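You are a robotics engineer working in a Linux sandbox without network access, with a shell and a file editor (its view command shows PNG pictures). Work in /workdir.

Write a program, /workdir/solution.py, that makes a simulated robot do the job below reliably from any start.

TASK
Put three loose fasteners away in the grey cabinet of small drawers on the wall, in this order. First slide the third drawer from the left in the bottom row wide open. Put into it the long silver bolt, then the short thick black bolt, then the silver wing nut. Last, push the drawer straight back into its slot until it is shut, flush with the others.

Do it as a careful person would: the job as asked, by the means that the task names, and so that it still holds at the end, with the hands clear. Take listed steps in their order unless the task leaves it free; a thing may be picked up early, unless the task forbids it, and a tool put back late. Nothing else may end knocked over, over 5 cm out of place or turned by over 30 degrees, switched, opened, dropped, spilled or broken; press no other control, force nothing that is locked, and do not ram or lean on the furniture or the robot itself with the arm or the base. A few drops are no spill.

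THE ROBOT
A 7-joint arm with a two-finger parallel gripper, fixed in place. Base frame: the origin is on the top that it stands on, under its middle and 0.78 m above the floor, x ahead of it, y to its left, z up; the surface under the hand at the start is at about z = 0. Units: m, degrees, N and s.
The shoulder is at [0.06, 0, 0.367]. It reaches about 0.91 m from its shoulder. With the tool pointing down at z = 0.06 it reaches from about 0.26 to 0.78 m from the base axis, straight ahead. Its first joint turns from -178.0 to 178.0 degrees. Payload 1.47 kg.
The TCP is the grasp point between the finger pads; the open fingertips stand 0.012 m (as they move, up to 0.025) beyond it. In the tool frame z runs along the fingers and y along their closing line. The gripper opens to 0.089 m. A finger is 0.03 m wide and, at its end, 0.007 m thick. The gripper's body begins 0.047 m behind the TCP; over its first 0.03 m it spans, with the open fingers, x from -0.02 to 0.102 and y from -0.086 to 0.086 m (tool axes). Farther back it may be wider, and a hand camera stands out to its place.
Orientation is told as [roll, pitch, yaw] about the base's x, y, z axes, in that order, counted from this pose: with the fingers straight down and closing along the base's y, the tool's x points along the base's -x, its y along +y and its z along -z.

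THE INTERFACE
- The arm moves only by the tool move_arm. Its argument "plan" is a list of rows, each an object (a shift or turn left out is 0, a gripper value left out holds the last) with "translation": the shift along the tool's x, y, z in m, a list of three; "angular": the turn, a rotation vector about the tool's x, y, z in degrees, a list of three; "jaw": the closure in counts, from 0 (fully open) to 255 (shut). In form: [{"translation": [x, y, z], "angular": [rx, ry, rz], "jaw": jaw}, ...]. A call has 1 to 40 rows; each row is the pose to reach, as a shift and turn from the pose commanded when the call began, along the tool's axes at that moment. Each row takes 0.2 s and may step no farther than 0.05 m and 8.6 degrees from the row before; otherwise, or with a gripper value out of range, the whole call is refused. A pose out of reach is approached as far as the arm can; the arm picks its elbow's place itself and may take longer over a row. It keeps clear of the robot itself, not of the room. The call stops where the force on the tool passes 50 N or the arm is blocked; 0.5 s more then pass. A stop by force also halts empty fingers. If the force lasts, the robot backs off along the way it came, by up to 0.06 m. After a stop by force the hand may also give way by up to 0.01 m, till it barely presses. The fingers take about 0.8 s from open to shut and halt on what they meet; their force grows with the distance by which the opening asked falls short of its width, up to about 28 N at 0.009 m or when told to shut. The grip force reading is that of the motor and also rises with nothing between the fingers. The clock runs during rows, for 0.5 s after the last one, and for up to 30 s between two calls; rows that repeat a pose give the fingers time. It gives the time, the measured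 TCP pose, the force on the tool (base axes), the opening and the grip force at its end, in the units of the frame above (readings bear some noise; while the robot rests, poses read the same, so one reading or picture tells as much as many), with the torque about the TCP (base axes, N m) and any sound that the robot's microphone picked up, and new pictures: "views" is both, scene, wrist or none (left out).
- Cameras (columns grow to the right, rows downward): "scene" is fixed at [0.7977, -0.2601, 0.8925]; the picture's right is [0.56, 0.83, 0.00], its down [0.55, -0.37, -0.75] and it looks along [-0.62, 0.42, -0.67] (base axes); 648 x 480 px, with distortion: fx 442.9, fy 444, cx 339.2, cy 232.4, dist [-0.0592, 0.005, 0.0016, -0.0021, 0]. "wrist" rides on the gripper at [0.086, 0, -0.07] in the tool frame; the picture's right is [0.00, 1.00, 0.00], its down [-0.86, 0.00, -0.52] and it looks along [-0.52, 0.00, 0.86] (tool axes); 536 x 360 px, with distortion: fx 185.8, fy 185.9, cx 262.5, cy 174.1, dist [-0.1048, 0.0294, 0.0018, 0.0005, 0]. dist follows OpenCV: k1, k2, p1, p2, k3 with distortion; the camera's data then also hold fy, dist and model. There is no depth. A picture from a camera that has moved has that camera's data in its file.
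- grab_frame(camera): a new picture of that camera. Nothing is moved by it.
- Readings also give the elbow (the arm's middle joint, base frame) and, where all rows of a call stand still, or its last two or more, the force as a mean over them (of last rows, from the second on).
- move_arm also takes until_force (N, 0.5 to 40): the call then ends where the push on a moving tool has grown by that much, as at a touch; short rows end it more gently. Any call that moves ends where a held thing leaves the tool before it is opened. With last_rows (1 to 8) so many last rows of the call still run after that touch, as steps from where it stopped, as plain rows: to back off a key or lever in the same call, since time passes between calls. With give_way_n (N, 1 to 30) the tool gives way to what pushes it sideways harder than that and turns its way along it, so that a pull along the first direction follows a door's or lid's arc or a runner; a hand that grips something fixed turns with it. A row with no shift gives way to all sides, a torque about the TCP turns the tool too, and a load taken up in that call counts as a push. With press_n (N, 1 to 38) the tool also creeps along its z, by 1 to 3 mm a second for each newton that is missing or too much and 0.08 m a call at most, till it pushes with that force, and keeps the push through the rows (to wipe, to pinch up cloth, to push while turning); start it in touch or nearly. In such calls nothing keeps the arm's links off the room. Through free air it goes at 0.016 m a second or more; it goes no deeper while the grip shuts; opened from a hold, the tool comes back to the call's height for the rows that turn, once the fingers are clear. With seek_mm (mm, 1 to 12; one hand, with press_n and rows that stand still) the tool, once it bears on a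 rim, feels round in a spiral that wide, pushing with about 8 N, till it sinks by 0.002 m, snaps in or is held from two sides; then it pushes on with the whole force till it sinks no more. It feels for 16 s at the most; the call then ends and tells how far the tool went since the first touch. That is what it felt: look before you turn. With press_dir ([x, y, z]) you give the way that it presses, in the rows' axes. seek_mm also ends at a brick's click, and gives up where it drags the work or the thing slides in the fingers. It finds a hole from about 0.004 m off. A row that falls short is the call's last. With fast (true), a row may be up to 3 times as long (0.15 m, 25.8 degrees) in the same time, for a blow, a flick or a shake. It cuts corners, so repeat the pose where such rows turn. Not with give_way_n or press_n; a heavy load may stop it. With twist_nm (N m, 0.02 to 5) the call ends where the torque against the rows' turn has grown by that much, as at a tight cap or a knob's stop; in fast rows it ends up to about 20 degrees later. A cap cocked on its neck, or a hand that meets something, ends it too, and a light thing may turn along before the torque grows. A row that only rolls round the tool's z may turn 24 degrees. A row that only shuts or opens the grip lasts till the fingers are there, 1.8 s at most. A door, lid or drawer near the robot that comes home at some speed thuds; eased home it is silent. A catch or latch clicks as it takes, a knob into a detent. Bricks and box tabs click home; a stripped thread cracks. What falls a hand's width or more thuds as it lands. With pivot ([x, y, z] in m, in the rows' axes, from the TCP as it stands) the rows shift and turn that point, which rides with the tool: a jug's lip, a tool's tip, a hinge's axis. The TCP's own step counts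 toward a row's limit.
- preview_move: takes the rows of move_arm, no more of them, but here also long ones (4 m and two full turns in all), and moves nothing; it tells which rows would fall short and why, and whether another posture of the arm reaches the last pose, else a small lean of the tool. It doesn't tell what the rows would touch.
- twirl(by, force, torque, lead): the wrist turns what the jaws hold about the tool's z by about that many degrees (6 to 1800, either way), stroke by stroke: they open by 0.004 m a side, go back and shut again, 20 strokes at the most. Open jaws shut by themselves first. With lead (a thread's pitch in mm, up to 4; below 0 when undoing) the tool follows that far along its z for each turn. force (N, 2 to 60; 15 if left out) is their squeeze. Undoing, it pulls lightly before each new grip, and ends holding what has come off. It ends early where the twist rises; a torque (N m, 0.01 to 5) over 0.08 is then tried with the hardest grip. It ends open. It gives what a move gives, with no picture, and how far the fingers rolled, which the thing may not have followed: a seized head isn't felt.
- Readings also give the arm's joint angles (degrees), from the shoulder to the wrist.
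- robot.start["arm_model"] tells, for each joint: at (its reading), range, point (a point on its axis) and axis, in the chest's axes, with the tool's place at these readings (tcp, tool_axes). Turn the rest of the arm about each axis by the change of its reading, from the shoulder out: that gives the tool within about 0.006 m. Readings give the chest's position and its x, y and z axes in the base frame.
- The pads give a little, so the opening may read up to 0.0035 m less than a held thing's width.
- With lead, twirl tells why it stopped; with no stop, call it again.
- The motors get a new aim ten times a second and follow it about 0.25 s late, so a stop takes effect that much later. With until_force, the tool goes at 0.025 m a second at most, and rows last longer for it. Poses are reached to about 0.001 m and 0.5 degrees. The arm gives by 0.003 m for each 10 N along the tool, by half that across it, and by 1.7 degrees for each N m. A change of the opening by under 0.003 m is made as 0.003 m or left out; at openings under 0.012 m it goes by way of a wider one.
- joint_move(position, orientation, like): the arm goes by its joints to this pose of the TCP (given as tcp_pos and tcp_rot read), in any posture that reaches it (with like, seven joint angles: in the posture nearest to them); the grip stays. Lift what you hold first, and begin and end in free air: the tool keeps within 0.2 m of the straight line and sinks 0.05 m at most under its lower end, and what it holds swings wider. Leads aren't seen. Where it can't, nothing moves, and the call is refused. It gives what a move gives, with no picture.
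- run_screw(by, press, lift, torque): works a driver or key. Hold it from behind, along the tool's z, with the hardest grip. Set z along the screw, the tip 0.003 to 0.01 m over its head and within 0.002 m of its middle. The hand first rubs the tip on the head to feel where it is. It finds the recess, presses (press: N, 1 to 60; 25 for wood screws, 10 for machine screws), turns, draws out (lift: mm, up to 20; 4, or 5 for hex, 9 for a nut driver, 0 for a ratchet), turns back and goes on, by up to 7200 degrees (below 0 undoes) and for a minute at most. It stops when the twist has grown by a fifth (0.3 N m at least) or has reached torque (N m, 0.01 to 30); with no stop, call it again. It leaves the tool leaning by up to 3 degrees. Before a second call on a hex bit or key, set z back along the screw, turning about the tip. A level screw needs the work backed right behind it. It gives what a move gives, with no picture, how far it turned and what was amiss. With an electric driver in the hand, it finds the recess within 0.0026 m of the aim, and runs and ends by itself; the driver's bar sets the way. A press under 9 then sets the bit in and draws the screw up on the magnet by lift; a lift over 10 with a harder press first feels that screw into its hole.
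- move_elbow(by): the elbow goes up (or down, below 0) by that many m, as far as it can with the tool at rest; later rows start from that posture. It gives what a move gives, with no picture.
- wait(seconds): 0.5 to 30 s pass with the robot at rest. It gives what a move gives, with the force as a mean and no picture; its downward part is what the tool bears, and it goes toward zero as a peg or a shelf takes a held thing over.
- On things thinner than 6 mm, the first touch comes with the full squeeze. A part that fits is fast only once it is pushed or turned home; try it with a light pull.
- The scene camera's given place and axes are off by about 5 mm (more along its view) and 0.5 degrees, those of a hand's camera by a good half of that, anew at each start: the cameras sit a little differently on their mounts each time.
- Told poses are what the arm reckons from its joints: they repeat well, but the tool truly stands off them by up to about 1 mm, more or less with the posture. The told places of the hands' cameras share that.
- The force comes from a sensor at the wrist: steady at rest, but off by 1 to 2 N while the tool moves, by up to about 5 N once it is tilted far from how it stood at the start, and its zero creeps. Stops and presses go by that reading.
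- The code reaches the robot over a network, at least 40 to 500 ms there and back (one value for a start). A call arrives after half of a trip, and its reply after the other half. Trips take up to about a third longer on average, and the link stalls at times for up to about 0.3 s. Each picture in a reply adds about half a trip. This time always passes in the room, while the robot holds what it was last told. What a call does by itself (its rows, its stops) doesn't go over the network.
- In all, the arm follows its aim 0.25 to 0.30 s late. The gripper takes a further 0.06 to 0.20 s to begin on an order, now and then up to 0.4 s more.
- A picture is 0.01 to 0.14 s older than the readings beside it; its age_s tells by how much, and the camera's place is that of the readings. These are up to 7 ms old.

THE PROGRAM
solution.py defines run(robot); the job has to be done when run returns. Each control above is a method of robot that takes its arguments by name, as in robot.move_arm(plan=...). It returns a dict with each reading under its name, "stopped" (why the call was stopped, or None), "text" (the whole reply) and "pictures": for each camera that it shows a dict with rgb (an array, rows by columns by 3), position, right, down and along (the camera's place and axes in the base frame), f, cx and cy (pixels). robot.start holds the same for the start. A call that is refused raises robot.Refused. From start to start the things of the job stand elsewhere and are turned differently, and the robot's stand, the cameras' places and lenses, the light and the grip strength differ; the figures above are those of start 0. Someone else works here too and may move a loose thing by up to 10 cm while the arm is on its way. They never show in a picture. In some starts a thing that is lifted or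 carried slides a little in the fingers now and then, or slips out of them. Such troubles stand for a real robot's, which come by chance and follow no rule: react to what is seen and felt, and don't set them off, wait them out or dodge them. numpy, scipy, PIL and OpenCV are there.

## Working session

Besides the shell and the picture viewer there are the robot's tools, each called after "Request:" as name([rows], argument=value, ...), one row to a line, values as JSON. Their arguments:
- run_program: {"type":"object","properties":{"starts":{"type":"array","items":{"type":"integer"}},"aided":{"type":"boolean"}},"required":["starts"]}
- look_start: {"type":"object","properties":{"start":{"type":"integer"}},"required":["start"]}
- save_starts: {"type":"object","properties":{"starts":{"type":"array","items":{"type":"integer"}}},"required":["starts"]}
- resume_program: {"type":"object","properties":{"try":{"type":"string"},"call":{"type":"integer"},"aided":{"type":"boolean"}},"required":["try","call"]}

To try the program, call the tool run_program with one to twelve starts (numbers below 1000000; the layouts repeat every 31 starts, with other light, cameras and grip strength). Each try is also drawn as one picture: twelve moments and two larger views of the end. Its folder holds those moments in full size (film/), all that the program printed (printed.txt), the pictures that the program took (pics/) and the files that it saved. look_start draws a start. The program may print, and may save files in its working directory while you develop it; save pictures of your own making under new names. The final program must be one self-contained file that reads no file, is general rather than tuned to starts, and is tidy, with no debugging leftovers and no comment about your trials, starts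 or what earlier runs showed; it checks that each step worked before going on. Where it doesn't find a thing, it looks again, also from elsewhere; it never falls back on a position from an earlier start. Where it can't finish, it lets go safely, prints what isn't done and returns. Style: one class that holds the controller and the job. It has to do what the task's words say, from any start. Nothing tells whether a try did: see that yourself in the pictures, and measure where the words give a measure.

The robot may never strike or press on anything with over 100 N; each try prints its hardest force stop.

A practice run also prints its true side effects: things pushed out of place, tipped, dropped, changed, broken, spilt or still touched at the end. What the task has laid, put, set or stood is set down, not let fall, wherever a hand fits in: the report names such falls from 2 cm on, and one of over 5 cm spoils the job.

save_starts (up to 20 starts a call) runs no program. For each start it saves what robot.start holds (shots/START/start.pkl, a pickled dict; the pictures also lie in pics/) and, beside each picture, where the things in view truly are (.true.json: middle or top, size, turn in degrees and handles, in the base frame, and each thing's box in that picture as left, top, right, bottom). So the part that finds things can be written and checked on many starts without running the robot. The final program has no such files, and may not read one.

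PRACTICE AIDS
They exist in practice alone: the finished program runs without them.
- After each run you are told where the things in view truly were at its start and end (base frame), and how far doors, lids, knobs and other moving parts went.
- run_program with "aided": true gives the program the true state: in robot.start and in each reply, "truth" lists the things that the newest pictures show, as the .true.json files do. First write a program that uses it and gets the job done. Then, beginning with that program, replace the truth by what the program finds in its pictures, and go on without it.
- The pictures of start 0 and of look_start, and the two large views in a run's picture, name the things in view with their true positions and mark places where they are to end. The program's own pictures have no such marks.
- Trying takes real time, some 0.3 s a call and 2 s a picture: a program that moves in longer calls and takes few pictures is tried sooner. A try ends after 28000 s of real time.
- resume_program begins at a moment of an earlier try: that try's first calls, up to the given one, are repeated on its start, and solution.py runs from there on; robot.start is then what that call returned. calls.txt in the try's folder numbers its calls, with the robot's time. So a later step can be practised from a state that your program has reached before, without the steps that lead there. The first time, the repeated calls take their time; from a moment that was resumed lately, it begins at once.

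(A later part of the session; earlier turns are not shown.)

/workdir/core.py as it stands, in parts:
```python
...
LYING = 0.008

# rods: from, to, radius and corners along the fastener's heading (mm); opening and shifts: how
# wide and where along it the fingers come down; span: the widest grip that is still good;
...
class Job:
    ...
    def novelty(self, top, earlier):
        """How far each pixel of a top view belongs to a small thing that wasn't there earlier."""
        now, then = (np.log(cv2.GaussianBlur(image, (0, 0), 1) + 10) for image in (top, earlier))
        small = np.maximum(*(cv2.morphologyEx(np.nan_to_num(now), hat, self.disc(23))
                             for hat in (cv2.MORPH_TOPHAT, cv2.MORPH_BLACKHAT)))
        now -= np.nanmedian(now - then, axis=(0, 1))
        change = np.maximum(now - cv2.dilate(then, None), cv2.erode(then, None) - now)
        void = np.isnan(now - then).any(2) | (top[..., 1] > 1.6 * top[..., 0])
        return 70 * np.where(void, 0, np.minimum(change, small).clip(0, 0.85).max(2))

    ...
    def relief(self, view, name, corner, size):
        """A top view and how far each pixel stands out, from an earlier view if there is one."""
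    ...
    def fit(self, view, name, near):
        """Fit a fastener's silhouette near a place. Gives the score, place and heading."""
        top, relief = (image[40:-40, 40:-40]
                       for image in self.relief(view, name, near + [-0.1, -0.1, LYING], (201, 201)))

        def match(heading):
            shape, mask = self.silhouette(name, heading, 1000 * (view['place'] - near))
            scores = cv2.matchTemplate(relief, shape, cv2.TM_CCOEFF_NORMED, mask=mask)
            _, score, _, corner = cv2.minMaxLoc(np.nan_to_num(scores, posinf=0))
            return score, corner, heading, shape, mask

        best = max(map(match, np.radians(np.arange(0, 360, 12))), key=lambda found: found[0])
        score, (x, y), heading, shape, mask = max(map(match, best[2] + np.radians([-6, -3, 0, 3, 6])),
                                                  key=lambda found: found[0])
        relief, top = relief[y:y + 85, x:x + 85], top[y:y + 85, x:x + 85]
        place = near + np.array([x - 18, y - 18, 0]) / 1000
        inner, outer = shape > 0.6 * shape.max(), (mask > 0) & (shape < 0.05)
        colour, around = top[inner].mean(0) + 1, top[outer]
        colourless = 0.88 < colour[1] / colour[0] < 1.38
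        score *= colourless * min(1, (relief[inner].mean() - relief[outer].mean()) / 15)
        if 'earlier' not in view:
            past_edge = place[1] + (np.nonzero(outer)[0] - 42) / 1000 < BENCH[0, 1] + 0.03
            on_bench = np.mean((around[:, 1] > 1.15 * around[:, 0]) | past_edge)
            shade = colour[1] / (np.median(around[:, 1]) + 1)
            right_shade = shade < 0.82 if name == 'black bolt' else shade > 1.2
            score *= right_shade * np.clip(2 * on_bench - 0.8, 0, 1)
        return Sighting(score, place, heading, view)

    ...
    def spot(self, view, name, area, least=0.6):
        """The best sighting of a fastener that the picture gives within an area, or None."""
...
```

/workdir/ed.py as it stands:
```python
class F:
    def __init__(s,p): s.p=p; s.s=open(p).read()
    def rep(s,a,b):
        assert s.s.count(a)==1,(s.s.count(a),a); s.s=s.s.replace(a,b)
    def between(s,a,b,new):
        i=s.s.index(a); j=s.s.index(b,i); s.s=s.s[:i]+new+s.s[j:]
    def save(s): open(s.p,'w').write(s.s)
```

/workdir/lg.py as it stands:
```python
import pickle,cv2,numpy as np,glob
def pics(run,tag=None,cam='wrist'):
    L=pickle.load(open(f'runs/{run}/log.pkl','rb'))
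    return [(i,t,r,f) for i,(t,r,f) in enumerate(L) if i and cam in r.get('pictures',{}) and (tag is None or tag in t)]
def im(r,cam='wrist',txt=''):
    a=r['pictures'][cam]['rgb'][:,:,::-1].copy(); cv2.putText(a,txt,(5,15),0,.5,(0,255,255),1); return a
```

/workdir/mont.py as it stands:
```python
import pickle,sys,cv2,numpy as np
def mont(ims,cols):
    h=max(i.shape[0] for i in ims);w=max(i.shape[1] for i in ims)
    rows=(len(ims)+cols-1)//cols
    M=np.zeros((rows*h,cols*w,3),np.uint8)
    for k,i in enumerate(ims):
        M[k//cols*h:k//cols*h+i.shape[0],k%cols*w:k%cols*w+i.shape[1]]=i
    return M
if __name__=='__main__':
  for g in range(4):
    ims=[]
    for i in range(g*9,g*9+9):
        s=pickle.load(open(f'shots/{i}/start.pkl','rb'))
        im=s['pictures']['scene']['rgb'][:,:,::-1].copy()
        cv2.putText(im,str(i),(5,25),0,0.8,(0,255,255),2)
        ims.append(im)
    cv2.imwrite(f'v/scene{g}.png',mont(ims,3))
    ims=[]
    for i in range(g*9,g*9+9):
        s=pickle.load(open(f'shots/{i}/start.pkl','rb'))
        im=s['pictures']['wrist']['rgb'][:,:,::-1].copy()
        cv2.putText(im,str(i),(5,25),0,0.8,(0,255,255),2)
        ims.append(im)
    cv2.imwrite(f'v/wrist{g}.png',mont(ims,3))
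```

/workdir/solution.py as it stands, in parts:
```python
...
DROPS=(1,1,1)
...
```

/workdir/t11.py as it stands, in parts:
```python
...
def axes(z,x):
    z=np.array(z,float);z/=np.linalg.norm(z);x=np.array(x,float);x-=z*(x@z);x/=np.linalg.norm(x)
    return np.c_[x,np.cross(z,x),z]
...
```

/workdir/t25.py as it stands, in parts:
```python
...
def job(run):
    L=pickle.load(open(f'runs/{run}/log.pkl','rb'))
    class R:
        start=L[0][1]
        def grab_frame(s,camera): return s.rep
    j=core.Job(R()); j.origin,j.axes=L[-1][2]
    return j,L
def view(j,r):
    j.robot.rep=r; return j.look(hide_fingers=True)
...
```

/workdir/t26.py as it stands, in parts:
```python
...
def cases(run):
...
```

Request:
run_program(starts=[26,33,3,6], aided=true)

```text
start 26: the program ran to its end; ended at 441 s after 225 calls; force stops 0; side effects: passed stamp tipped; passed stamp was pushed out of place; picture: runs/016_start26/film.png
truly, at the start (base frame, m): bottom third small parts cabinet drawer middle [0.685, 0.094, 0.249], slid to 0.0 (shut 0.0, open 0.125); bolt middle [0.282, -0.264, 0.009], turned -19.0 degrees; bottom third small parts cabinet drawer inside top [0.687, 0.095, 0.232], turned -45.0 degrees; black bolt middle [0.494, -0.374, 0.008], turned -151.0 degrees; wing nut middle [0.529, -0.482, 0.01], turned -94.0 degrees
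truly, at the end (base frame, m): bottom third small parts cabinet drawer middle [0.598, 0.006, 0.249], slid to 0.1242 (shut 0.0, open 0.125); bolt middle [0.605, 0.012, 0.238], turned 48.0 degrees; black bolt middle [0.62, -0.167, 0.008], turned -134.0 degrees; wing nut middle [0.529, -0.482, 0.01], turned -94.0 degrees; digital scale tare button middle [0.381, -0.156, 0.019], slid to -0.0 (shut 0.0, open 0.002); steel gear middle [0.456, -0.201, 0.009], turned -45.0 degrees; job card middle [0.523, -0.304, 0.001], turned -51.0 degrees; brass pulley middle [0.506, -0.152, 0.011], turned -45.0 degrees; measuring jug middle [0.66, -0.418, 0.065], turned -95.0 degrees; ink pad middle [0.644, -0.255, 0.008], turned -45.0 degrees; digital scale middle [0.403, -0.056, 0.009], turned -45.0 degrees; inspection stamp middle [0.628, -0.214, 0.015], turned -140.0 degrees; ultrasonic bath timer knob middle [0.664, -0.175, 0.032], turned to 0.0 degrees (shut 0.0, open 270.0)
truly, parts that move: bottom third small parts cabinet drawer slides from 0 (shut) to 125 (open) mm: 0 at the start, 0 to 124.8 on the way, 124.2 at the end; top second small parts cabinet drawer slides from 0 (shut) to 125 (open) mm: 0 at the start, 0 to 0 on the way, 0 at the end; top left small parts cabinet drawer slides from 0 (shut) to 125 (open) mm: 0 at the start, 0 to 0 on the way, 0 at the end; top third small parts cabinet drawer slides from 0 (shut) to 125 (open) mm: 0 at the start, 0 to 0 on the way, 0 at the end; second second small parts cabinet drawer slides from 0 (shut) to 125 (open) mm: 0 at the start, 0 to 0 on the way, 0 at the end; second left small parts cabinet drawer slides from 0 (shut) to 125 (open) mm: 0 at the start, 0 to 0 on the way, 0 at the end; second third small parts cabinet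 drawer slides from 0 (shut) to 125 (open) mm: 0 at the start, 0 to 0 on the way, 0 at the end; top right small parts cabinet drawer slides from 0 (shut) to 125 (open) mm: 0 at the start, 0 to 0 on the way, 0 at the end
Stopped: the black bolt was not found. Not done: put away the black bolt, put away the wing nut, shut the drawer.

start 33: the program ran to its end; ended at 235 s after 139 calls; force stops 0; side effects: hex bolt was dropped, not set down; picture: runs/016_start33/film.png
truly, at the start (base frame, m): bottom third small parts cabinet drawer middle [0.418, 0.551, 0.249], slid to 0.0 (shut 0.0, open 0.125); bolt middle [0.455, 0.001, 0.009], turned 23.0 degrees; bottom third small parts cabinet drawer inside top [0.418, 0.552, 0.232], turned 0.0 degrees; black bolt middle [0.331, 0.01, 0.008], turned 81.0 degrees; wing nut middle [0.579, 0.055, 0.01], turned -11.0 degrees; top second small parts cabinet drawer middle [0.321, 0.551, 0.468], slid to 0.0 (shut 0.0, open 0.125); top third small parts cabinet drawer middle [0.418, 0.551, 0.468], slid to 0.0 (shut 0.0, open 0.125); second second small parts cabinet drawer middle [0.321, 0.551, 0.395], slid to 0.0 (shut 0.0, open 0.125); top left small parts cabinet drawer middle [0.224, 0.551, 0.468], slid to 0.0 (shut 0.0, open 0.125); second third small parts cabinet drawer middle [0.418, 0.551, 0.395], slid to 0.0 (shut 0.0, open 0.125); second left small parts cabinet drawer middle [0.224, 0.551, 0.395], slid to 0.0 (shut 0.0, open 0.125); top right small parts cabinet drawer middle [0.515, 0.551, 0.468], slid to 0.0 (shut 0.0, open 0.125); third second small parts cabinet drawer middle [0.321, 0.551, 0.322], slid to 0.0 (shut 0.0, open 0.125); third third small parts cabinet drawer middle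 [0.418, 0.551, 0.322], slid to 0.0 (shut 0.0, open 0.125); second right small parts cabinet drawer middle [0.515, 0.551, 0.395], slid to 0.0 (shut 0.0, open 0.125); third left small parts cabinet drawer middle [0.224, 0.551, 0.322], slid to 0.0 (shut 0.0, open 0.125)
truly, at the end (base frame, m): bolt middle [0.421, 0.239, 0.008], turned -87.0 degrees; black bolt middle [0.331, 0.01, 0.008], turned 81.0 degrees; wing nut middle [0.579, 0.055, 0.01], turned -11.0 degrees; digital scale tare button middle [0.38, 0.159, 0.019], slid to -0.0 (shut 0.0, open 0.002); steel gear middle [0.465, 0.18, 0.009], turned 0.0 degrees; job card middle [0.585, 0.155, 0.001], turned -6.0 degrees; brass pulley middle [0.465, 0.25, 0.011], turned 0.0 degrees; inspection stamp middle [0.54, 0.27, 0.031], turned 23.0 degrees; measuring jug middle [0.762, 0.171, 0.065], turned -50.0 degrees; ink pad middle [0.635, 0.275, 0.008], turned 0.0 degrees; digital scale middle [0.325, 0.245, 0.009], turned 0.0 degrees; ultrasonic bath timer knob middle [0.594, 0.346, 0.032], turned to 0.0 degrees (shut 0.0, open 270.0)
truly, parts that move: bottom third small parts cabinet drawer slides from 0 (shut) to 125 (open) mm: 0 at the start, 0 to 124.8 on the way, 124.8 at the end; top second small parts cabinet drawer slides from 0 (shut) to 125 (open) mm: 0 at the start, 0 to 0 on the way, 0 at the end; top third small parts cabinet drawer slides from 0 (shut) to 125 (open) mm: 0 at the start, 0 to 0 on the way, 0 at the end; second second small parts cabinet drawer slides from 0 (shut) to 125 (open) mm: 0 at the start, 0 to 0 on the way, 0 at the end; top left small parts cabinet drawer slides from 0 (shut) to 125 (open) mm: 0 at the start, 0 to 0 on the way, 0 at the end; second third small parts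 cabinet drawer slides from 0 (shut) to 125 (open) mm: 0 at the start, 0 to 0 on the way, 0 at the end; second left small parts cabinet drawer slides from 0 (shut) to 125 (open) mm: 0 at the start, 0 to 0 on the way, 0 at the end; top right small parts cabinet drawer slides from 0 (shut) to 125 (open) mm: 0 at the start, 0 to 0 on the way, 0 at the end
Stopped: the long bolt was not found. Not done: put away the long bolt, put away the black bolt, put away the wing nut, shut the drawer.

start 3: the program ran to its end; ended at 119 s after 68 calls; force stops 0; side effects: none; picture: runs/016_start3/film.png
truly, at the start (base frame, m): bottom third small parts cabinet drawer middle [0.268, 0.601, 0.249], slid to 0.0 (shut 0.0, open 0.125); bolt middle [0.224, -0.07, 0.009], turned -152.0 degrees; bottom third small parts cabinet drawer inside top [0.268, 0.602, 0.232], turned 0.0 degrees; black bolt middle [0.481, 0.02, 0.008], turned 134.0 degrees; wing nut middle [0.633, 0.066, 0.01], turned 7.0 degrees
truly, at the end (base frame, m): bottom third small parts cabinet drawer middle [0.268, 0.476, 0.249], slid to 0.1248 (shut 0.0, open 0.125); bolt middle [0.356, 0.362, 0.008], turned -108.0 degrees; bottom third small parts cabinet drawer inside top [0.268, 0.478, 0.232], turned 0.0 degrees; black bolt middle [0.481, 0.02, 0.008], turned 134.0 degrees; wing nut middle [0.633, 0.066, 0.01], turned 7.0 degrees; digital scale tare button middle [0.23, 0.209, 0.019], slid to -0.0 (shut 0.0, open 0.002); steel gear middle [0.315, 0.23, 0.009], turned 0.0 degrees; job card middle [0.435, 0.205, 0.001], turned -6.0 degrees; brass pulley middle [0.315, 0.3, 0.011], turned 0.0 degrees; inspection stamp middle [0.39, 0.32, 0.031], turned 23.0 degrees; measuring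 jug middle [0.612, 0.221, 0.065], turned -50.0 degrees; ink pad middle [0.485, 0.325, 0.008], turned 0.0 degrees; digital scale middle [0.175, 0.295, 0.009], turned 0.0 degrees; ultrasonic bath timer knob middle [0.444, 0.396, 0.032], turned to 0.0 degrees (shut 0.0, open 270.0)
truly, parts that move: bottom third small parts cabinet drawer slides from 0 (shut) to 125 (open) mm: 0 at the start, 0 to 124.8 on the way, 124.8 at the end; top third small parts cabinet drawer slides from 0 (shut) to 125 (open) mm: 0 at the start, 0 to 0 on the way, 0 at the end; top second small parts cabinet drawer slides from 0 (shut) to 125 (open) mm: 0 at the start, 0 to 0 on the way, 0 at the end; top right small parts cabinet drawer slides from 0 (shut) to 125 (open) mm: 0 at the start, 0 to 0 on the way, 0 at the end; second third small parts cabinet drawer slides from 0 (shut) to 125 (open) mm: 0 at the start, 0 to 0 on the way, 0 at the end; second second small parts cabinet drawer slides from 0 (shut) to 125 (open) mm: 0 at the start, 0 to 0 on the way, 0 at the end; second right small parts cabinet drawer slides from 0 (shut) to 125 (open) mm: 0 at the start, 0 to 0 on the way, 0 at the end; second left small parts cabinet drawer slides from 0 (shut) to 125 (open) mm: 0 at the start, 0 to 0 on the way, 0 at the end
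Stopped: the long bolt was not found. Not done: put away the long bolt, put away the black bolt, put away the wing nut, shut the drawer.

start 6: the program ran to its end; ended at 129 s after 68 calls; force stops 0; side effects: none; picture: runs/016_start6/film.png
truly, at the start (base frame, m): bottom third small parts cabinet drawer middle [-0.058, 0.792, 0.249], slid to 0.0 (shut 0.0, open 0.125); bolt middle [0.526, 0.458, 0.009], turned 63.0 degrees; black bolt middle [0.234, 0.353, 0.008], turned 28.0 degrees; wing nut middle [0.505, 0.529, 0.01], turned -102.0 degrees; top left small parts cabinet drawer middle [-0.195, 0.654, 0.468], slid to 0.0 (shut 0.0, open 0.125); drill lever middle [-0.099, 0.375, 0.263], turned to -0.0 degrees (shut 0.0, open 72.0); second left small parts cabinet drawer middle [-0.195, 0.654, 0.395], slid to 0.0 (shut 0.0, open 0.125); third left small parts cabinet drawer middle [-0.195, 0.654, 0.322], slid to 0.0 (shut 0.0, open 0.125); top second small parts cabinet drawer middle [-0.127, 0.723, 0.468], slid to 0.0 (shut 0.0, open 0.125); second second small parts cabinet drawer middle [-0.127, 0.723, 0.395], slid to 0.0 (shut 0.0, open 0.125); drill switch middle [-0.134, 0.346, 0.192], turned to 0.0 degrees (shut 0.0, open 24.0); bottom left small parts cabinet drawer middle [-0.195, 0.654, 0.249], slid to 0.0 (shut 0.0, open 0.125); third second small parts cabinet drawer middle [-0.127, 0.723, 0.322], slid to 0.0 (shut 0.0, open 0.125); top third small parts cabinet drawer middle [-0.058, 0.792, 0.468], slid to 0.0 (shut 0.0, open 0.125); bottom second small parts cabinet drawer middle [-0.127, 0.723, 0.249], slid to 0.0 (shut 0.0, open 0.125); drill chuck middle [-0.156, 0.368, 0.117], turned to 0.0 degrees (shut 0.0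, open 360.0)
truly, at the end (base frame, m): bottom third small parts cabinet drawer middle [0.03, 0.703, 0.249], slid to 0.1248 (shut 0.0, open 0.125); bolt middle [0.166, 0.695, 0.005], turned -71.0 degrees; bottom third small parts cabinet drawer inside top [0.029, 0.704, 0.232], turned 45.0 degrees; black bolt middle [0.234, 0.353, 0.008], turned 28.0 degrees; wing nut middle [0.505, 0.529, 0.01], turned -102.0 degrees; digital scale tare button middle [0.192, 0.487, 0.019], slid to -0.0 (shut 0.0, open 0.002); steel gear middle [0.237, 0.562, 0.009], turned 45.0 degrees; job card middle [0.339, 0.629, 0.001], turned 39.0 degrees; brass pulley middle [0.187, 0.612, 0.011], turned 45.0 degrees; inspection stamp middle [0.226, 0.679, 0.031], turned 68.0 degrees; measuring jug middle [0.454, 0.766, 0.065], turned -5.0 degrees; ink pad middle [0.29, 0.749, 0.008], turned 45.0 degrees; digital scale middle [0.092, 0.509, 0.009], turned 45.0 degrees; ultrasonic bath timer knob middle [0.211, 0.77, 0.032], turned to 0.0 degrees (shut 0.0, open 270.0)
truly, parts that move: bottom third small parts cabinet drawer slides from 0 (shut) to 125 (open) mm: 0 at the start, 0 to 124.8 on the way, 124.8 at the end; top left small parts cabinet drawer slides from 0 (shut) to 125 (open) mm: 0 at the start, 0 to 0 on the way, 0 at the end; drill lever turns from 0 (shut) to 72 (open) degrees: -0 at the start, -0 to -0 on the way, -0 at the end; second left small parts cabinet drawer slides from 0 (shut) to 125 (open) mm: 0 at the start, 0 to 0 on the way, 0 at the end; third left small parts cabinet drawer slides from 0 (shut) to 125 (open) mm: 0 at the start, 0 to 0 on the way, 0 at the end; top second small parts cabinet drawer slides from 0 (shut) to 125 (open) mm: 0 at the start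, 0 to 0 on the way, 0 at the end; second second small parts cabinet drawer slides from 0 (shut) to 125 (open) mm: 0 at the start, 0 to 0 on the way, 0 at the end; drill switch turns from 0 (shut) to 24 (open) degrees: 0 at the start, 0 to 0 on the way, 0 at the end
Stopped: the long bolt was not found. Not done: put away the long bolt, put away the black bolt, put away the wing nut, shut the drawer.
```

```bash
cd /workdir && python3 rep.py 016 | cut -c1-150 | grep -v "^    \[" ; python3 - <<'EOF'
import sys; sys.path.insert(0,'/workdir')
import glob,re
for f in sorted(glob.glob('/workdir/runs/01[356]_*/dev.txt')):
    L=open(f).read().split('\n')
    print(f[14:26],[re.sub(r'\s+',' ',l[9:]).replace('.','') for l in L if 'DROP' in l])
EOF
```

```text
== 016_start26 grid 0.46 0.39 0.58 0.39 gain 372 frame ['[-0.5  1.6] yaw 0.11'] calls 158
   empty grasp  42 
 56 pick>lift                m t120 [  52.  -439.3  125.5] F  g22 stopped in row 5: the held thing left the tool 
    DROP long bolt [   0. -212.  345.]
    CHANGE long bolt None  [bolt [98 -203 6] -132 119]
    CHANGE long bolt [  94. -203.    0.] side 3.7 along -0.1 dh -3 [bolt [98 -203 6] -132 119]
    CHANGE long bolt [  85. -215.    0.] side 12.7 along 12.0 dh -6 [bolt [98 -203 6] -132 119]
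    CHANGE long bolt [  94. -202.    0.] side 3.7 along -1.1 dh -3 [bolt [98 -203 6] -132 119]
    CHANGE long bolt None  [bolt [98 -203 6] -132 119]
    DROP black bolt [  64. -292.  281.]
    CHANGE black bolt None  [black [138 -163 8] -89 60]
== 016_start3 grid 0.36 0.54 0.48 0.38 gain frame ['[-0.1  1.8] yaw 0.05'] calls 48
    REACH True tilt 8 clear 0.037
    DROP long bolt [   0. -226.  345.]
    CHANGE long bolt None  [bolt [88 -171 8] -108 60]
== 016_start33 grid 0.57 0.49 0.53 0.40 gain frame ['[0.4 1.4] yaw 0.10'] calls 93
   empty grasp  39 
    DROP long bolt [   0. -230.  345.]
    CHANGE long bolt [   3. -242.    0.] side -0.8 along -1.4 dh -6 [bolt [2 -243 8] -87 60]
    CHANGE long bolt [   3. -242.    0.] side -0.8 along -1.4 dh -6 [bolt [2 -243 8] -87 60]
    CHANGE long bolt None  [bolt [2 -243 8] -87 60]
    CHANGE long bolt None  [bolt [2 -243 8] -87 60]
== 016_start6 grid 0.37 0.18 0.32 0.34 gain frame ['[-0.3  1.4] yaw 0.04'] calls 48
   long bolt  [ 187. -578.] 18 side -0.4 along -10.6 dh 0 7 [l 0.85 [183 -579] w 0.54 [166 -586] l 0.86 [187 -578] w 0.57 [191 -577]]
    DROP long bolt [  27. -288.  317.]
    CHANGE long bolt None  [bolt [90 -159 5] -116 172]
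013_start13/ ['long bolt [ -12 -286 309]']
013_start14/ ['long bolt [ 59 -287 281]', 'long bolt [ -10 -340 315]']
013_start15/ ['long bolt [ -47 -270 313]']
015_start26/ ['long bolt [ 0 -212 345]']
015_start28/ ['long bolt [ 0 -173 345]', 'black bolt [ 49 -289 306]', 'black bolt [ 14 -310 220]']
015_start29/ ['long bolt [ -24 -469 215]', 'black bolt [ 193 -486 171]', 'black bolt [ 72 -332 285]', 'wing nut [ 126 -502 202]', 'wing nut [ 43 -319 286]']
015_start31/ ['long bolt [ 18 -276 305]']
015_start32/ ['long bolt [ -3 -301 310]', 'black bolt [ 56 -361 221]', 'black bolt [ 185 -340 184]', 'wing nut [ 54 -304 286]', 'wing nut [ 0 -194 345]']
015_start33/ ['long bolt [ 0 -230 345]']
016_start26/ ['long bolt [ 0 -212 345]', 'black bolt [ 64 -292 281]']
016_start3/d ['long bolt [ 0 -226 345]']
016_start33/ ['long bolt [ 0 -230 345]']
016_start6/d ['long bolt [ 27 -288 317]']
```

```bash
cd /workdir && sed -n '/DROP/,$p' runs/016_start33/dev.txt | grep "SPOT long bolt CH\|PICK\|TOUCH\|HELD\|REACH" | sed -E 's/\[[ 0-9-]+\] g/g/; s/array//' | cut -c1-170; python3 - <<'EOF'
from t26 import *
P,C=cases('016_start33'); j,L=job('016_start33'); _,n,p,h,tilt,Q=C[0]; ims=[]
for k in range(3):
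    v=dict(view(j,Q[k]),earlier=view(j,P[k])); c=p*[1,1,0]
    top,rel=j.relief(v,n,c+[-.1,-.1,.008],(201,201))
    ims.append(np.vstack([top[::-1,:,::-1].clip(0,255),np.dstack([rel[::-1].clip(0,63)*4]*3)]).astype(np.uint8))
cv2.imwrite('v/a.png',mont(ims,3))
EOF
```

```text
    SPOT long bolt CH (([   3., -242.]), 267) err side -0.8 along -1.4 dh -6 7 [('l', 0.82, [3, -235]), ('l', 0.94, [3, -242])]
    SPOT long bolt CH None  1 []
    SPOT long bolt CH None  1 []
    REACH True tilt 0 clear 0.225
    PICK long bolt [   3. -247.   25.] 267 open 24
 75 pick>descend             m t142 [   3.4 -247.5   43.1] F [ 0.3 -0.1  0.6] w23.6 g0 stopped in row 5: TOUCH 
    HELD False 23.6
    SPOT long bolt CH (([   3., -242.]), 267) err side -0.8 along -1.4 dh -6 8 [('l', 0.81, [3, -235]), ('l', 0.93, [3, -242])]
    SPOT long bolt CH None  2 []
    SPOT long bolt CH None  0 []
    REACH True tilt 0 clear 0.225
    PICK long bolt [   3. -247.   25.] 267 open 36
 95 pick>descend             m t174 [   2.2 -246.1   42.5] F [0.1 0.1 0.2] w35.5 g0 stopped in row 5: TOUCH 
    HELD False 35.5
    SPOT long bolt CH None  1 []
    SPOT long bolt CH None  3 []
    SPOT long bolt CH None  0 []
    SPOT long bolt CH None  1 []
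    SPOT long bolt CH None  2 []
    SPOT long bolt CH None  0 []<stdin>:6: RuntimeWarning: invalid value encountered in cast
```

View /workdir/v/a.png

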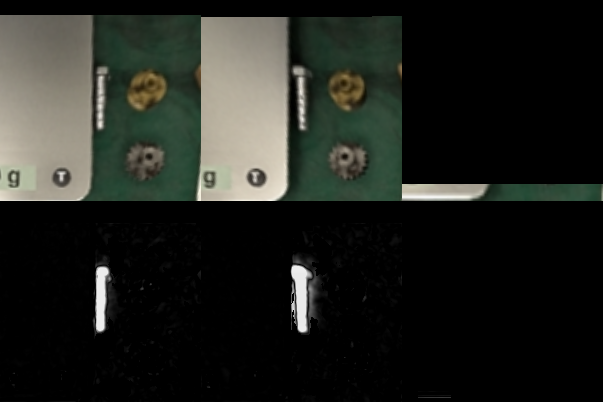

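```bash
cd /workdir && python3 - <<'EOF' 2>&1 | tail -20
from t26 import *
j,L=job('016_start33'); P=[r for t,r,f in L[1:] if r.get('pictures') and t==''][:3]
Q=[r for t,r,f in L[1:] if r.get('pictures') and 'search_ch' in t]
area=core.BENCH; corner,size=np.r_[area[0]-0.05,0],np.int32(1000*(area[1]-area[0])+100)
for i,q in enumerate(Q):
    k=i%3
    if k==2: continue
    v=dict(view(j,q),earlier=view(j,P[k]))
    rel=j.relief(v,'long bolt',corner+[0,0,.008],tuple(size))[1]
    r,c=int((-.242-corner[1])*1e3),int((.003-corner[0])*1e3)
    s=j.fit(v,'long bolt',np.array([.003,-.242,0]))
    b=cv2.GaussianBlur(rel,(0,0),4); pk=np.argwhere((b==cv2.dilate(b,np.ones((31,31))))&(b>7))
    print(i,'nan',np.isnan(rel).sum(),'rel',rel[r,c].round(),'fit %.2f'%s.score,[(int(a-r),int(b-c)) for a,b in pk if abs(a-r)<60 and abs(b-c)<30], rel.shape[0]-50-r)
EOF
```

```text
0 nan 4217 rel 59.0 fit 0.94 [(1, 1), (25, 2)] 32
1 nan 9626 rel 58.0 fit 0.90 [(25, -1)] 32
3 nan 4129 rel 59.0 fit 0.93 [(3, 1), (25, 2)] 32
4 nan 874 rel 58.0 fit 0.91 [(25, -1)] 32
6 nan 9799 rel 59.0 fit 0.94 [(24, 2)] 32
7 nan 874 rel 59.0 fit 0.91 [(25, -1)] 32
9 nan 6508 rel 59.0 fit 0.93 [(24, 1)] 32
10 nan 4454 rel 59.0 fit 0.92 [(24, -1)] 32
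```

```bash
cd /workdir && cp core.py core_v4.py && cat > edit8.py <<'EOF'
from ed import F
f=F('core.py')
f.rep("""        void = np.isnan(now - then).any(2) | (top[..., 1] > 1.6 * top[..., 0])
""","""        void = np.isnan(change + then).any(2) | (top[..., 1] > 1.6 * top[..., 0])
""")
f.rep("""        top, relief = (image[40:-40, 40:-40]
                       for image in self.relief(view, name, near + [-0.1, -0.1, LYING], (201, 201)))
""","""        reach = FASTENERS[name]['reach']
        top, relief = (image[58 - reach:reach - 58, 58 - reach:reach - 58]
                       for image in self.relief(view, name, near + [-0.1, -0.1, LYING], (201, 201)))
""")
f.rep("np.array([x - 18, y - 18, 0]) / 1000","np.array([x - reach, y - reach, 0]) / 1000")
f.between("# rods: from, to","WING = ",'''# rods: from, to, radius and corners along the fastener's heading (mm); reach: how far its middle
# may lie from its most striking part (mm); opening and shifts: how wide and where along it the
# fingers come down; span: the widest grip that is still good; spot: y and lean of the hand
# where it is set down in the drawer.
FASTENERS = {
    'long bolt': dict(rods=((-29, -22, 8, 6), (-22, 29, 4.3, 10)), reach=30, opening=0.036,
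                      shifts=(0.005, -0.004, 0.014, 0.022), span=0.016, spot=(-0.046, 16)),
    'black bolt': dict(rods=((-16, 0, 9.5, 6), (0, 16, 5.7, 10)), reach=18, opening=0.044,
                       shifts=(0, -0.012, 0.01), span=0.037, spot=(-0.097, 2)),
    'wing nut': dict(reach=18, opening=0.036, shifts=(0, -0.01, 0.01), span=0.026, spot=(-0.075, 8)),
}
''')
f.save()
EOF
python3 edit8.py; cat > t29.py <<'EOF'
# plain search on all logged first overview/survey pictures: true hit score vs best false score
from t25 import *
import sys
from multiprocessing import Pool
TN={'long bolt':'bolt','black bolt':'black bolt','wing nut':'wing nut'}
def ev(run):
    j,L=job(run); out=[]
    r=[r for t,r,f in L[1:] if r.get('pictures') and t==''][2]; v=view(j,r); T={x['name']:x for x in r['truth']}
    for k,n in enumerate(core.FASTENERS):
        j.loose=list(core.FASTENERS); j.doubtful=[]
        s=j.spot(v,n,core.CLEAR_STRIP)
        p=j.axes.T@(T[TN[n]]['centre']-j.origin) if TN[n] in T else np.zeros(3)
        j.doubtful=[p]*20; f=j.spot(v,n,core.CLEAR_STRIP,least=.3)
        out.append('%s %s/%s'%(n[0],'%.2f d%2.0f'%(s.score,1e3*np.linalg.norm((s.place-p)[:2])) if s else ' None   ','%.2f'%f.score if f else ' -- '))
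    return run+' '+'  '.join(out)
if __name__=='__main__':
    runs=[r[5:] for pre in sys.argv[1:] for r in sorted(glob.glob('runs/%s_*'%pre))]
    with Pool(2) as p: print('\n'.join(p.map(ev,runs)))
EOF
time python3 t29.py 013 014 015 016; python3 t26.py 013 015 016 | cut -c1-11,44- | paste - -
```

```text
013_start13 l 0.80 d 5/ --   b 0.89 d 6/ --   w 0.88 d 3/ -- 
013_start14 l 0.92 d 3/ --   b 0.93 d 3/ --   w 0.92 d 4/ -- 
013_start15 l 0.84 d 4/ --   b 0.96 d 3/ --   w 0.77 d 6/ -- 
014_start16 l 0.90 d 3/ --   b 0.90 d 2/ --   w 0.88 d 4/ -- 
014_start17 l 0.83 d 5/ --   b 0.87 d 6/ --   w 0.87 d 3/ -- 
014_start18 l 0.80 d 8/ --   b 0.85 d 3/ --   w 0.94 d 3/0.39
014_start19 l 0.89 d 3/ --   b 0.95 d 2/ --   w 0.90 d 2/ -- 
014_start23 l 0.89 d 3/ --   b 0.95 d 6/ --   w 0.90 d 5/ -- 
014_start24 l 0.82 d16/ --   b 0.93 d 2/ --   w 0.88 d 2/ -- 
014_start25 l 0.87 d 2/ --   b 0.94 d 5/ --   w 0.86 d 4/ -- 
014_start30 l 0.87 d 4/ --   b 0.96 d 7/ --   w 0.91 d 8/ -- 
015_start26 l 0.84 d 2/ --   b 0.82 d 4/ --   w 0.72 d 3/ -- 
015_start28 l 0.83 d 4/ --   b 0.89 d 6/ --   w 0.86 d 6/ -- 
015_start29 l 0.87 d 1/ --   b 0.93 d 3/ --   w 0.85 d 2/ -- 
015_start31 l 0.96 d 4/ --   b 0.96 d 5/ --   w 0.95 d 2/ -- 
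015_start32 l 0.88 d 5/ --   b 0.95 d 6/ --   w 0.90 d 4/ -- 
015_start33 l 0.86 d 2/ --   b 0.93 d 5/ --   w 0.79 d 2/ -- 
016_start26 l 0.83 d 1/ --   b 0.82 d 3/ --   w 0.73 d 2/ -- 
016_start3 l 0.78 d 2/ --   b 0.92 d 3/ --   w 0.76 d 4/ -- 
016_start33 l 0.87 d 1/ --   b 0.93 d 4/ --   w 0.77 d 1/ -- 
016_start6 l 0.88 d 8/ --   b 0.91 d 9/ --   w 0.92 d 6/ -- 
3_start13 llt 120  0.85 d 4 z 0 dh 1	3_start14 llt 119  0.72 d 5 z 0 dh 11
3_start14 llt  60  0.92 d 7 z 0 dh 4	3_start14 llt  69  0.85 d 9 z 4 dh 4
3_start15 llt 119  0.93 d 6 z 4 dh -4	5_start26 llt   2  0.67 d 1 z 0 dh 2
5_start26 llt   2  0.68 d 2 z 0 dh 3	5_start28 llt 114  0.83 d 5 z 2 dh -9
5_start28 blt 120  0.76 d 7 z 0 dh 1	5_start29 blt  33  0.73 d 4 z 4 dh -7
5_start29 wlt 114  0.67 d 4 z 0 dh 4	5_start29 wlt 114  0.69 d 4 z 0 dh -1
5_start29 wlt  90  0.66 d 4 z 0 dh -10	5_start31 llt   0  0.97 d 5 z 4 dh -2
5_start31 llt   0  0.92 d 6 z 4 dh -3	5_start32 blt  90  0.87 d 6 z 0 dh -46
5_start32 blt  90  0.92 d 4 z 6 dh -89	5_start32 wlt   0  0.77 d 132 z 0 dh -39
5_start33 llt   0  0.73 d 50 z 0 dh 4	6_start33 llt  60  0.94 d 1 z 2 dh -6
real	1m22.649s
user	2m22.389s
sys	0m1.088s
```

```bash
cd /workdir && cp core.py core_v5.py && cp core.py solution.py && python3 -c "import solution" && grep -c "truth\|DROPS\|pickle" solution.py
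```

```text
0
```

Request:
run_program(starts=[62,63,65,68,75,76,77,82,83,84])

```text
start 62: the program ran to its end; ended at 194 s after 96 calls; force stops 0; side effects: none; picture: runs/017_start62/film.png
truly, at the start (base frame, m): bottom third small parts cabinet drawer middle [0.318, 0.551, 0.249], slid to 0.0 (shut 0.0, open 0.125); bolt middle [0.405, 0.072, 0.009], turned -149.0 degrees; bottom third small parts cabinet drawer inside top [0.318, 0.552, 0.232], turned 0.0 degrees; black bolt middle [0.231, 0.014, 0.008], turned 52.0 degrees; wing nut middle [0.394, -0.115, 0.01], turned -32.0 degrees
truly, at the end (base frame, m): bottom third small parts cabinet drawer middle [0.318, 0.551, 0.249], slid to 0.0 (shut 0.0, open 0.125); bottom third small parts cabinet drawer inside top [0.318, 0.552, 0.232], turned 0.0 degrees; black bolt middle [0.322, 0.509, 0.24], turned 91.0 degrees; wing nut middle [0.3, 0.538, 0.237], turned -65.0 degrees; second third small parts cabinet drawer middle [0.318, 0.551, 0.395], slid to 0.0 (shut 0.0, open 0.125); third third small parts cabinet drawer middle [0.318, 0.551, 0.322], slid to 0.0 (shut 0.0, open 0.125); bath lid middle [0.46, 0.442, 0.196], turned 0.0 degrees; second right small parts cabinet drawer middle [0.415, 0.551, 0.395], slid to 0.0 (shut 0.0, open 0.125); third right small parts cabinet drawer middle [0.415, 0.551, 0.322], slid to 0.0 (shut 0.0, open 0.125); second second small parts cabinet drawer middle [0.221, 0.551, 0.395], slid to 0.0 (shut 0.0, open 0.125); third second small parts cabinet drawer middle [0.221, 0.551, 0.322], slid to 0.0 (shut 0.0, open 0.125); top third small parts cabinet drawer middle [0.318, 0.551, 0.468], slid to 0.0 (shut 0.0, open 0.125); top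 right small parts cabinet drawer middle [0.415, 0.551, 0.468], slid to 0.0 (shut 0.0, open 0.125); top second small parts cabinet drawer middle [0.221, 0.551, 0.468], slid to 0.0 (shut 0.0, open 0.125); bottom right small parts cabinet drawer middle [0.415, 0.551, 0.249], slid to 0.0 (shut 0.0, open 0.125); bottom second small parts cabinet drawer middle [0.221, 0.551, 0.249], slid to 0.0 (shut 0.0, open 0.125)
truly, parts that move: bottom third small parts cabinet drawer slides from 0 (shut) to 125 (open) mm: 0 at the start, 0 to 124.8 on the way, 0 at the end; top third small parts cabinet drawer slides from 0 (shut) to 125 (open) mm: 0 at the start, 0 to 0 on the way, 0 at the end; top second small parts cabinet drawer slides from 0 (shut) to 125 (open) mm: 0 at the start, 0 to 0 on the way, 0 at the end; top right small parts cabinet drawer slides from 0 (shut) to 125 (open) mm: 0 at the start, 0 to 0 on the way, 0 at the end; second third small parts cabinet drawer slides from 0 (shut) to 125 (open) mm: 0 at the start, 0 to 0 on the way, 0 at the end; top left small parts cabinet drawer slides from 0 (shut) to 125 (open) mm: 0 at the start, 0 to 0 on the way, 0 at the end; second second small parts cabinet drawer slides from 0 (shut) to 125 (open) mm: 0 at the start, 0 to 0 on the way, 0 at the end; second right small parts cabinet drawer slides from 0 (shut) to 125 (open) mm: 0 at the start, 0 to 0 on the way, 0 at the end

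start 63: the program ran to its end; ended at 213 s after 99 calls; force stops 0; side effects: none; picture: runs/017_start63/film.png
truly, at the start (base frame, m): bottom third small parts cabinet drawer middle [0.756, 0.094, 0.249], slid to 0.0 (shut 0.0, open 0.125); bolt middle [0.294, -0.351, 0.009], turned -171.0 degrees; black bolt middle [0.467, -0.317, 0.008], turned 55.0 degrees; wing nut middle [0.514, -0.402, 0.01], turned -52.0 degrees; top left small parts cabinet drawer middle [0.619, 0.231, 0.468], slid to 0.0 (shut 0.0, open 0.125); top second small parts cabinet drawer middle [0.688, 0.162, 0.468], slid to 0.0 (shut 0.0, open 0.125); drill lever middle [0.34, 0.135, 0.263], turned to -0.0 degrees (shut 0.0, open 72.0); second left small parts cabinet drawer middle [0.619, 0.231, 0.395], slid to 0.0 (shut 0.0, open 0.125); second second small parts cabinet drawer middle [0.688, 0.162, 0.395], slid to 0.0 (shut 0.0, open 0.125); top third small parts cabinet drawer middle [0.756, 0.094, 0.468], slid to 0.0 (shut 0.0, open 0.125); third left small parts cabinet drawer middle [0.619, 0.231, 0.322], slid to 0.0 (shut 0.0, open 0.125); second third small parts cabinet drawer middle [0.756, 0.094, 0.395], slid to 0.0 (shut 0.0, open 0.125); third second small parts cabinet drawer middle [0.688, 0.162, 0.322], slid to 0.0 (shut 0.0, open 0.125); drill switch middle [0.31, 0.169, 0.192], turned to 0.0 degrees (shut 0.0, open 24.0)
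truly, at the end (base frame, m): bottom third small parts cabinet drawer middle [0.756, 0.094, 0.249], slid to 0.0 (shut 0.0, open 0.125); bottom third small parts cabinet drawer inside top [0.757, 0.095, 0.232], turned -45.0 degrees; black bolt middle [0.734, 0.071, 0.24], turned 45.0 degrees; wing nut middle [0.767, 0.073, 0.237], turned -138.0 degrees; second third small parts cabinet drawer middle [0.756, 0.094, 0.395], slid to 0.0 (shut 0.0, open 0.125); third third small parts cabinet drawer middle [0.756, 0.094, 0.322], slid to 0.0 (shut 0.0, open 0.125); bath lid middle [0.779, -0.083, 0.196], turned -45.0 degrees; second second small parts cabinet drawer middle [0.688, 0.162, 0.395], slid to 0.0 (shut 0.0, open 0.125); third second small parts cabinet drawer middle [0.688, 0.162, 0.322], slid to 0.0 (shut 0.0, open 0.125); second right small parts cabinet drawer middle [0.825, 0.025, 0.395], slid to 0.0 (shut 0.0, open 0.125); third right small parts cabinet drawer middle [0.825, 0.025, 0.322], slid to 0.0 (shut 0.0, open 0.125); top third small parts cabinet drawer middle [0.756, 0.094, 0.468], slid to 0.0 (shut 0.0, open 0.125); top second small parts cabinet drawer middle [0.688, 0.162, 0.468], slid to 0.0 (shut 0.0, open 0.125); top right small parts cabinet drawer middle [0.825, 0.025, 0.468], slid to 0.0 (shut 0.0, open 0.125); bottom second small parts cabinet drawer middle [0.688, 0.162, 0.249], slid to 0.0 (shut 0.0, open 0.125); bottom right small parts cabinet drawer middle [0.825, 0.025, 0.249], slid to 0.0 (shut 0.0, open 0.125)
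truly, parts that move: bottom third small parts cabinet drawer slides from 0 (shut) to 125 (open) mm: 0 at the start, 0 to 124.8 on the way, 0 at the end; top left small parts cabinet drawer slides from 0 (shut) to 125 (open) mm: 0 at the start, 0 to 0 on the way, 0 at the end; top second small parts cabinet drawer slides from 0 (shut) to 125 (open) mm: 0 at the start, 0 to 0 on the way, 0 at the end; drill lever turns from 0 (shut) to 72 (open) degrees: -0 at the start, -0 to -0 on the way, -0 at the end; second left small parts cabinet drawer slides from 0 (shut) to 125 (open) mm: 0 at the start, 0 to 0 on the way, 0 at the end; second second small parts cabinet drawer slides from 0 (shut) to 125 (open) mm: 0 at the start, 0 to 0 on the way, 0 at the end; top third small parts cabinet drawer slides from 0 (shut) to 125 (open) mm: 0 at the start, 0 to 0 on the way, 0 at the end; third left small parts cabinet drawer slides from 0 (shut) to 125 (open) mm: 0 at the start, 0 to 0 on the way, 0 at the end

start 65: the program ran to its end; ended at 203 s after 99 calls; force stops 0; side effects: none; picture: runs/017_start65/film.png
truly, at the start (base frame, m): bottom third small parts cabinet drawer middle [0.268, 0.601, 0.249], slid to 0.0 (shut 0.0, open 0.125); bolt middle [0.224, -0.07, 0.009], turned -152.0 degrees; black bolt middle [0.481, 0.02, 0.008], turned 134.0 degrees; wing nut middle [0.633, 0.066, 0.01], turned 7.0 degrees; top second small parts cabinet drawer middle [0.171, 0.601, 0.468], slid to 0.0 (shut 0.0, open 0.125); top third small parts cabinet drawer middle [0.268, 0.601, 0.468], slid to 0.0 (shut 0.0, open 0.125); top left small parts cabinet drawer middle [0.074, 0.601, 0.468], slid to 0.0 (shut 0.0, open 0.125); second second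 small parts cabinet drawer middle [0.171, 0.601, 0.395], slid to 0.0 (shut 0.0, open 0.125); second third small parts cabinet drawer middle [0.268, 0.601, 0.395], slid to 0.0 (shut 0.0, open 0.125); second left small parts cabinet drawer middle [0.074, 0.601, 0.395], slid to 0.0 (shut 0.0, open 0.125); top right small parts cabinet drawer middle [0.365, 0.601, 0.468], slid to 0.0 (shut 0.0, open 0.125); third second small parts cabinet drawer middle [0.171, 0.601, 0.322], slid to 0.0 (shut 0.0, open 0.125); third third small parts cabinet drawer middle [0.268, 0.601, 0.322], slid to 0.0 (shut 0.0, open 0.125); second right small parts cabinet drawer middle [0.365, 0.601, 0.395], slid to 0.0 (shut 0.0, open 0.125); third left small parts cabinet drawer middle [0.074, 0.601, 0.322], slid to 0.0 (shut 0.0, open 0.125); third right small parts cabinet drawer middle [0.365, 0.601, 0.322], slid to 0.0 (shut 0.0, open 0.125)
truly, at the end (base frame, m): bottom third small parts cabinet drawer middle [0.268, 0.601, 0.249], slid to 0.0 (shut 0.0, open 0.125); bottom third small parts cabinet drawer inside top [0.268, 0.602, 0.232], turned 0.0 degrees; black bolt middle [0.268, 0.56, 0.24], turned 90.0 degrees; wing nut middle [0.268, 0.586, 0.248], turned -90.0 degrees; second third small parts cabinet drawer middle [0.268, 0.601, 0.395], slid to 0.0 (shut 0.0, open 0.125); third third small parts cabinet drawer middle [0.268, 0.601, 0.322], slid to 0.0 (shut 0.0, open 0.125); bath lid middle [0.41, 0.492, 0.196], turned 0.0 degrees; second right small parts cabinet drawer middle [0.365, 0.601, 0.395], slid to 0.0 (shut 0.0, open 0.125); third right small parts cabinet drawer middle [0.365, 0.601, 0.322], slid to 0.0 (shut 0.0, open 0.125); second second small parts cabinet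 drawer middle [0.171, 0.601, 0.395], slid to 0.0 (shut 0.0, open 0.125); third second small parts cabinet drawer middle [0.171, 0.601, 0.322], slid to 0.0 (shut 0.0, open 0.125); top third small parts cabinet drawer middle [0.268, 0.601, 0.468], slid to 0.0 (shut 0.0, open 0.125); top right small parts cabinet drawer middle [0.365, 0.601, 0.468], slid to 0.0 (shut 0.0, open 0.125); top second small parts cabinet drawer middle [0.171, 0.601, 0.468], slid to 0.0 (shut 0.0, open 0.125); bottom right small parts cabinet drawer middle [0.365, 0.601, 0.249], slid to 0.0 (shut 0.0, open 0.125); bottom second small parts cabinet drawer middle [0.171, 0.601, 0.249], slid to 0.0 (shut 0.0, open 0.125)
truly, parts that move: bottom third small parts cabinet drawer slides from 0 (shut) to 125 (open) mm: 0 at the start, 0 to 124.7 on the way, 0 at the end; top second small parts cabinet drawer slides from 0 (shut) to 125 (open) mm: 0 at the start, 0 to 0 on the way, 0 at the end; top third small parts cabinet drawer slides from 0 (shut) to 125 (open) mm: 0 at the start, 0 to 0 on the way, 0 at the end; top left small parts cabinet drawer slides from 0 (shut) to 125 (open) mm: 0 at the start, 0 to 0 on the way, 0 at the end; second second small parts cabinet drawer slides from 0 (shut) to 125 (open) mm: 0 at the start, 0 to 0 on the way, 0 at the end; second third small parts cabinet drawer slides from 0 (shut) to 125 (open) mm: 0 at the start, 0 to 0 on the way, 0 at the end; second left small parts cabinet drawer slides from 0 (shut) to 125 (open) mm: 0 at the start, 0 to 0 on the way, 0 at the end; top right small parts cabinet drawer slides from 0 (shut) to 125 (open) mm: 0 at the start, 0 to 0 on the way, 0 at the end

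start 68: the program ran to its end; ended at 222 s after 109 calls; force stops 0; side effects: none; picture: runs/017_start68/film.png
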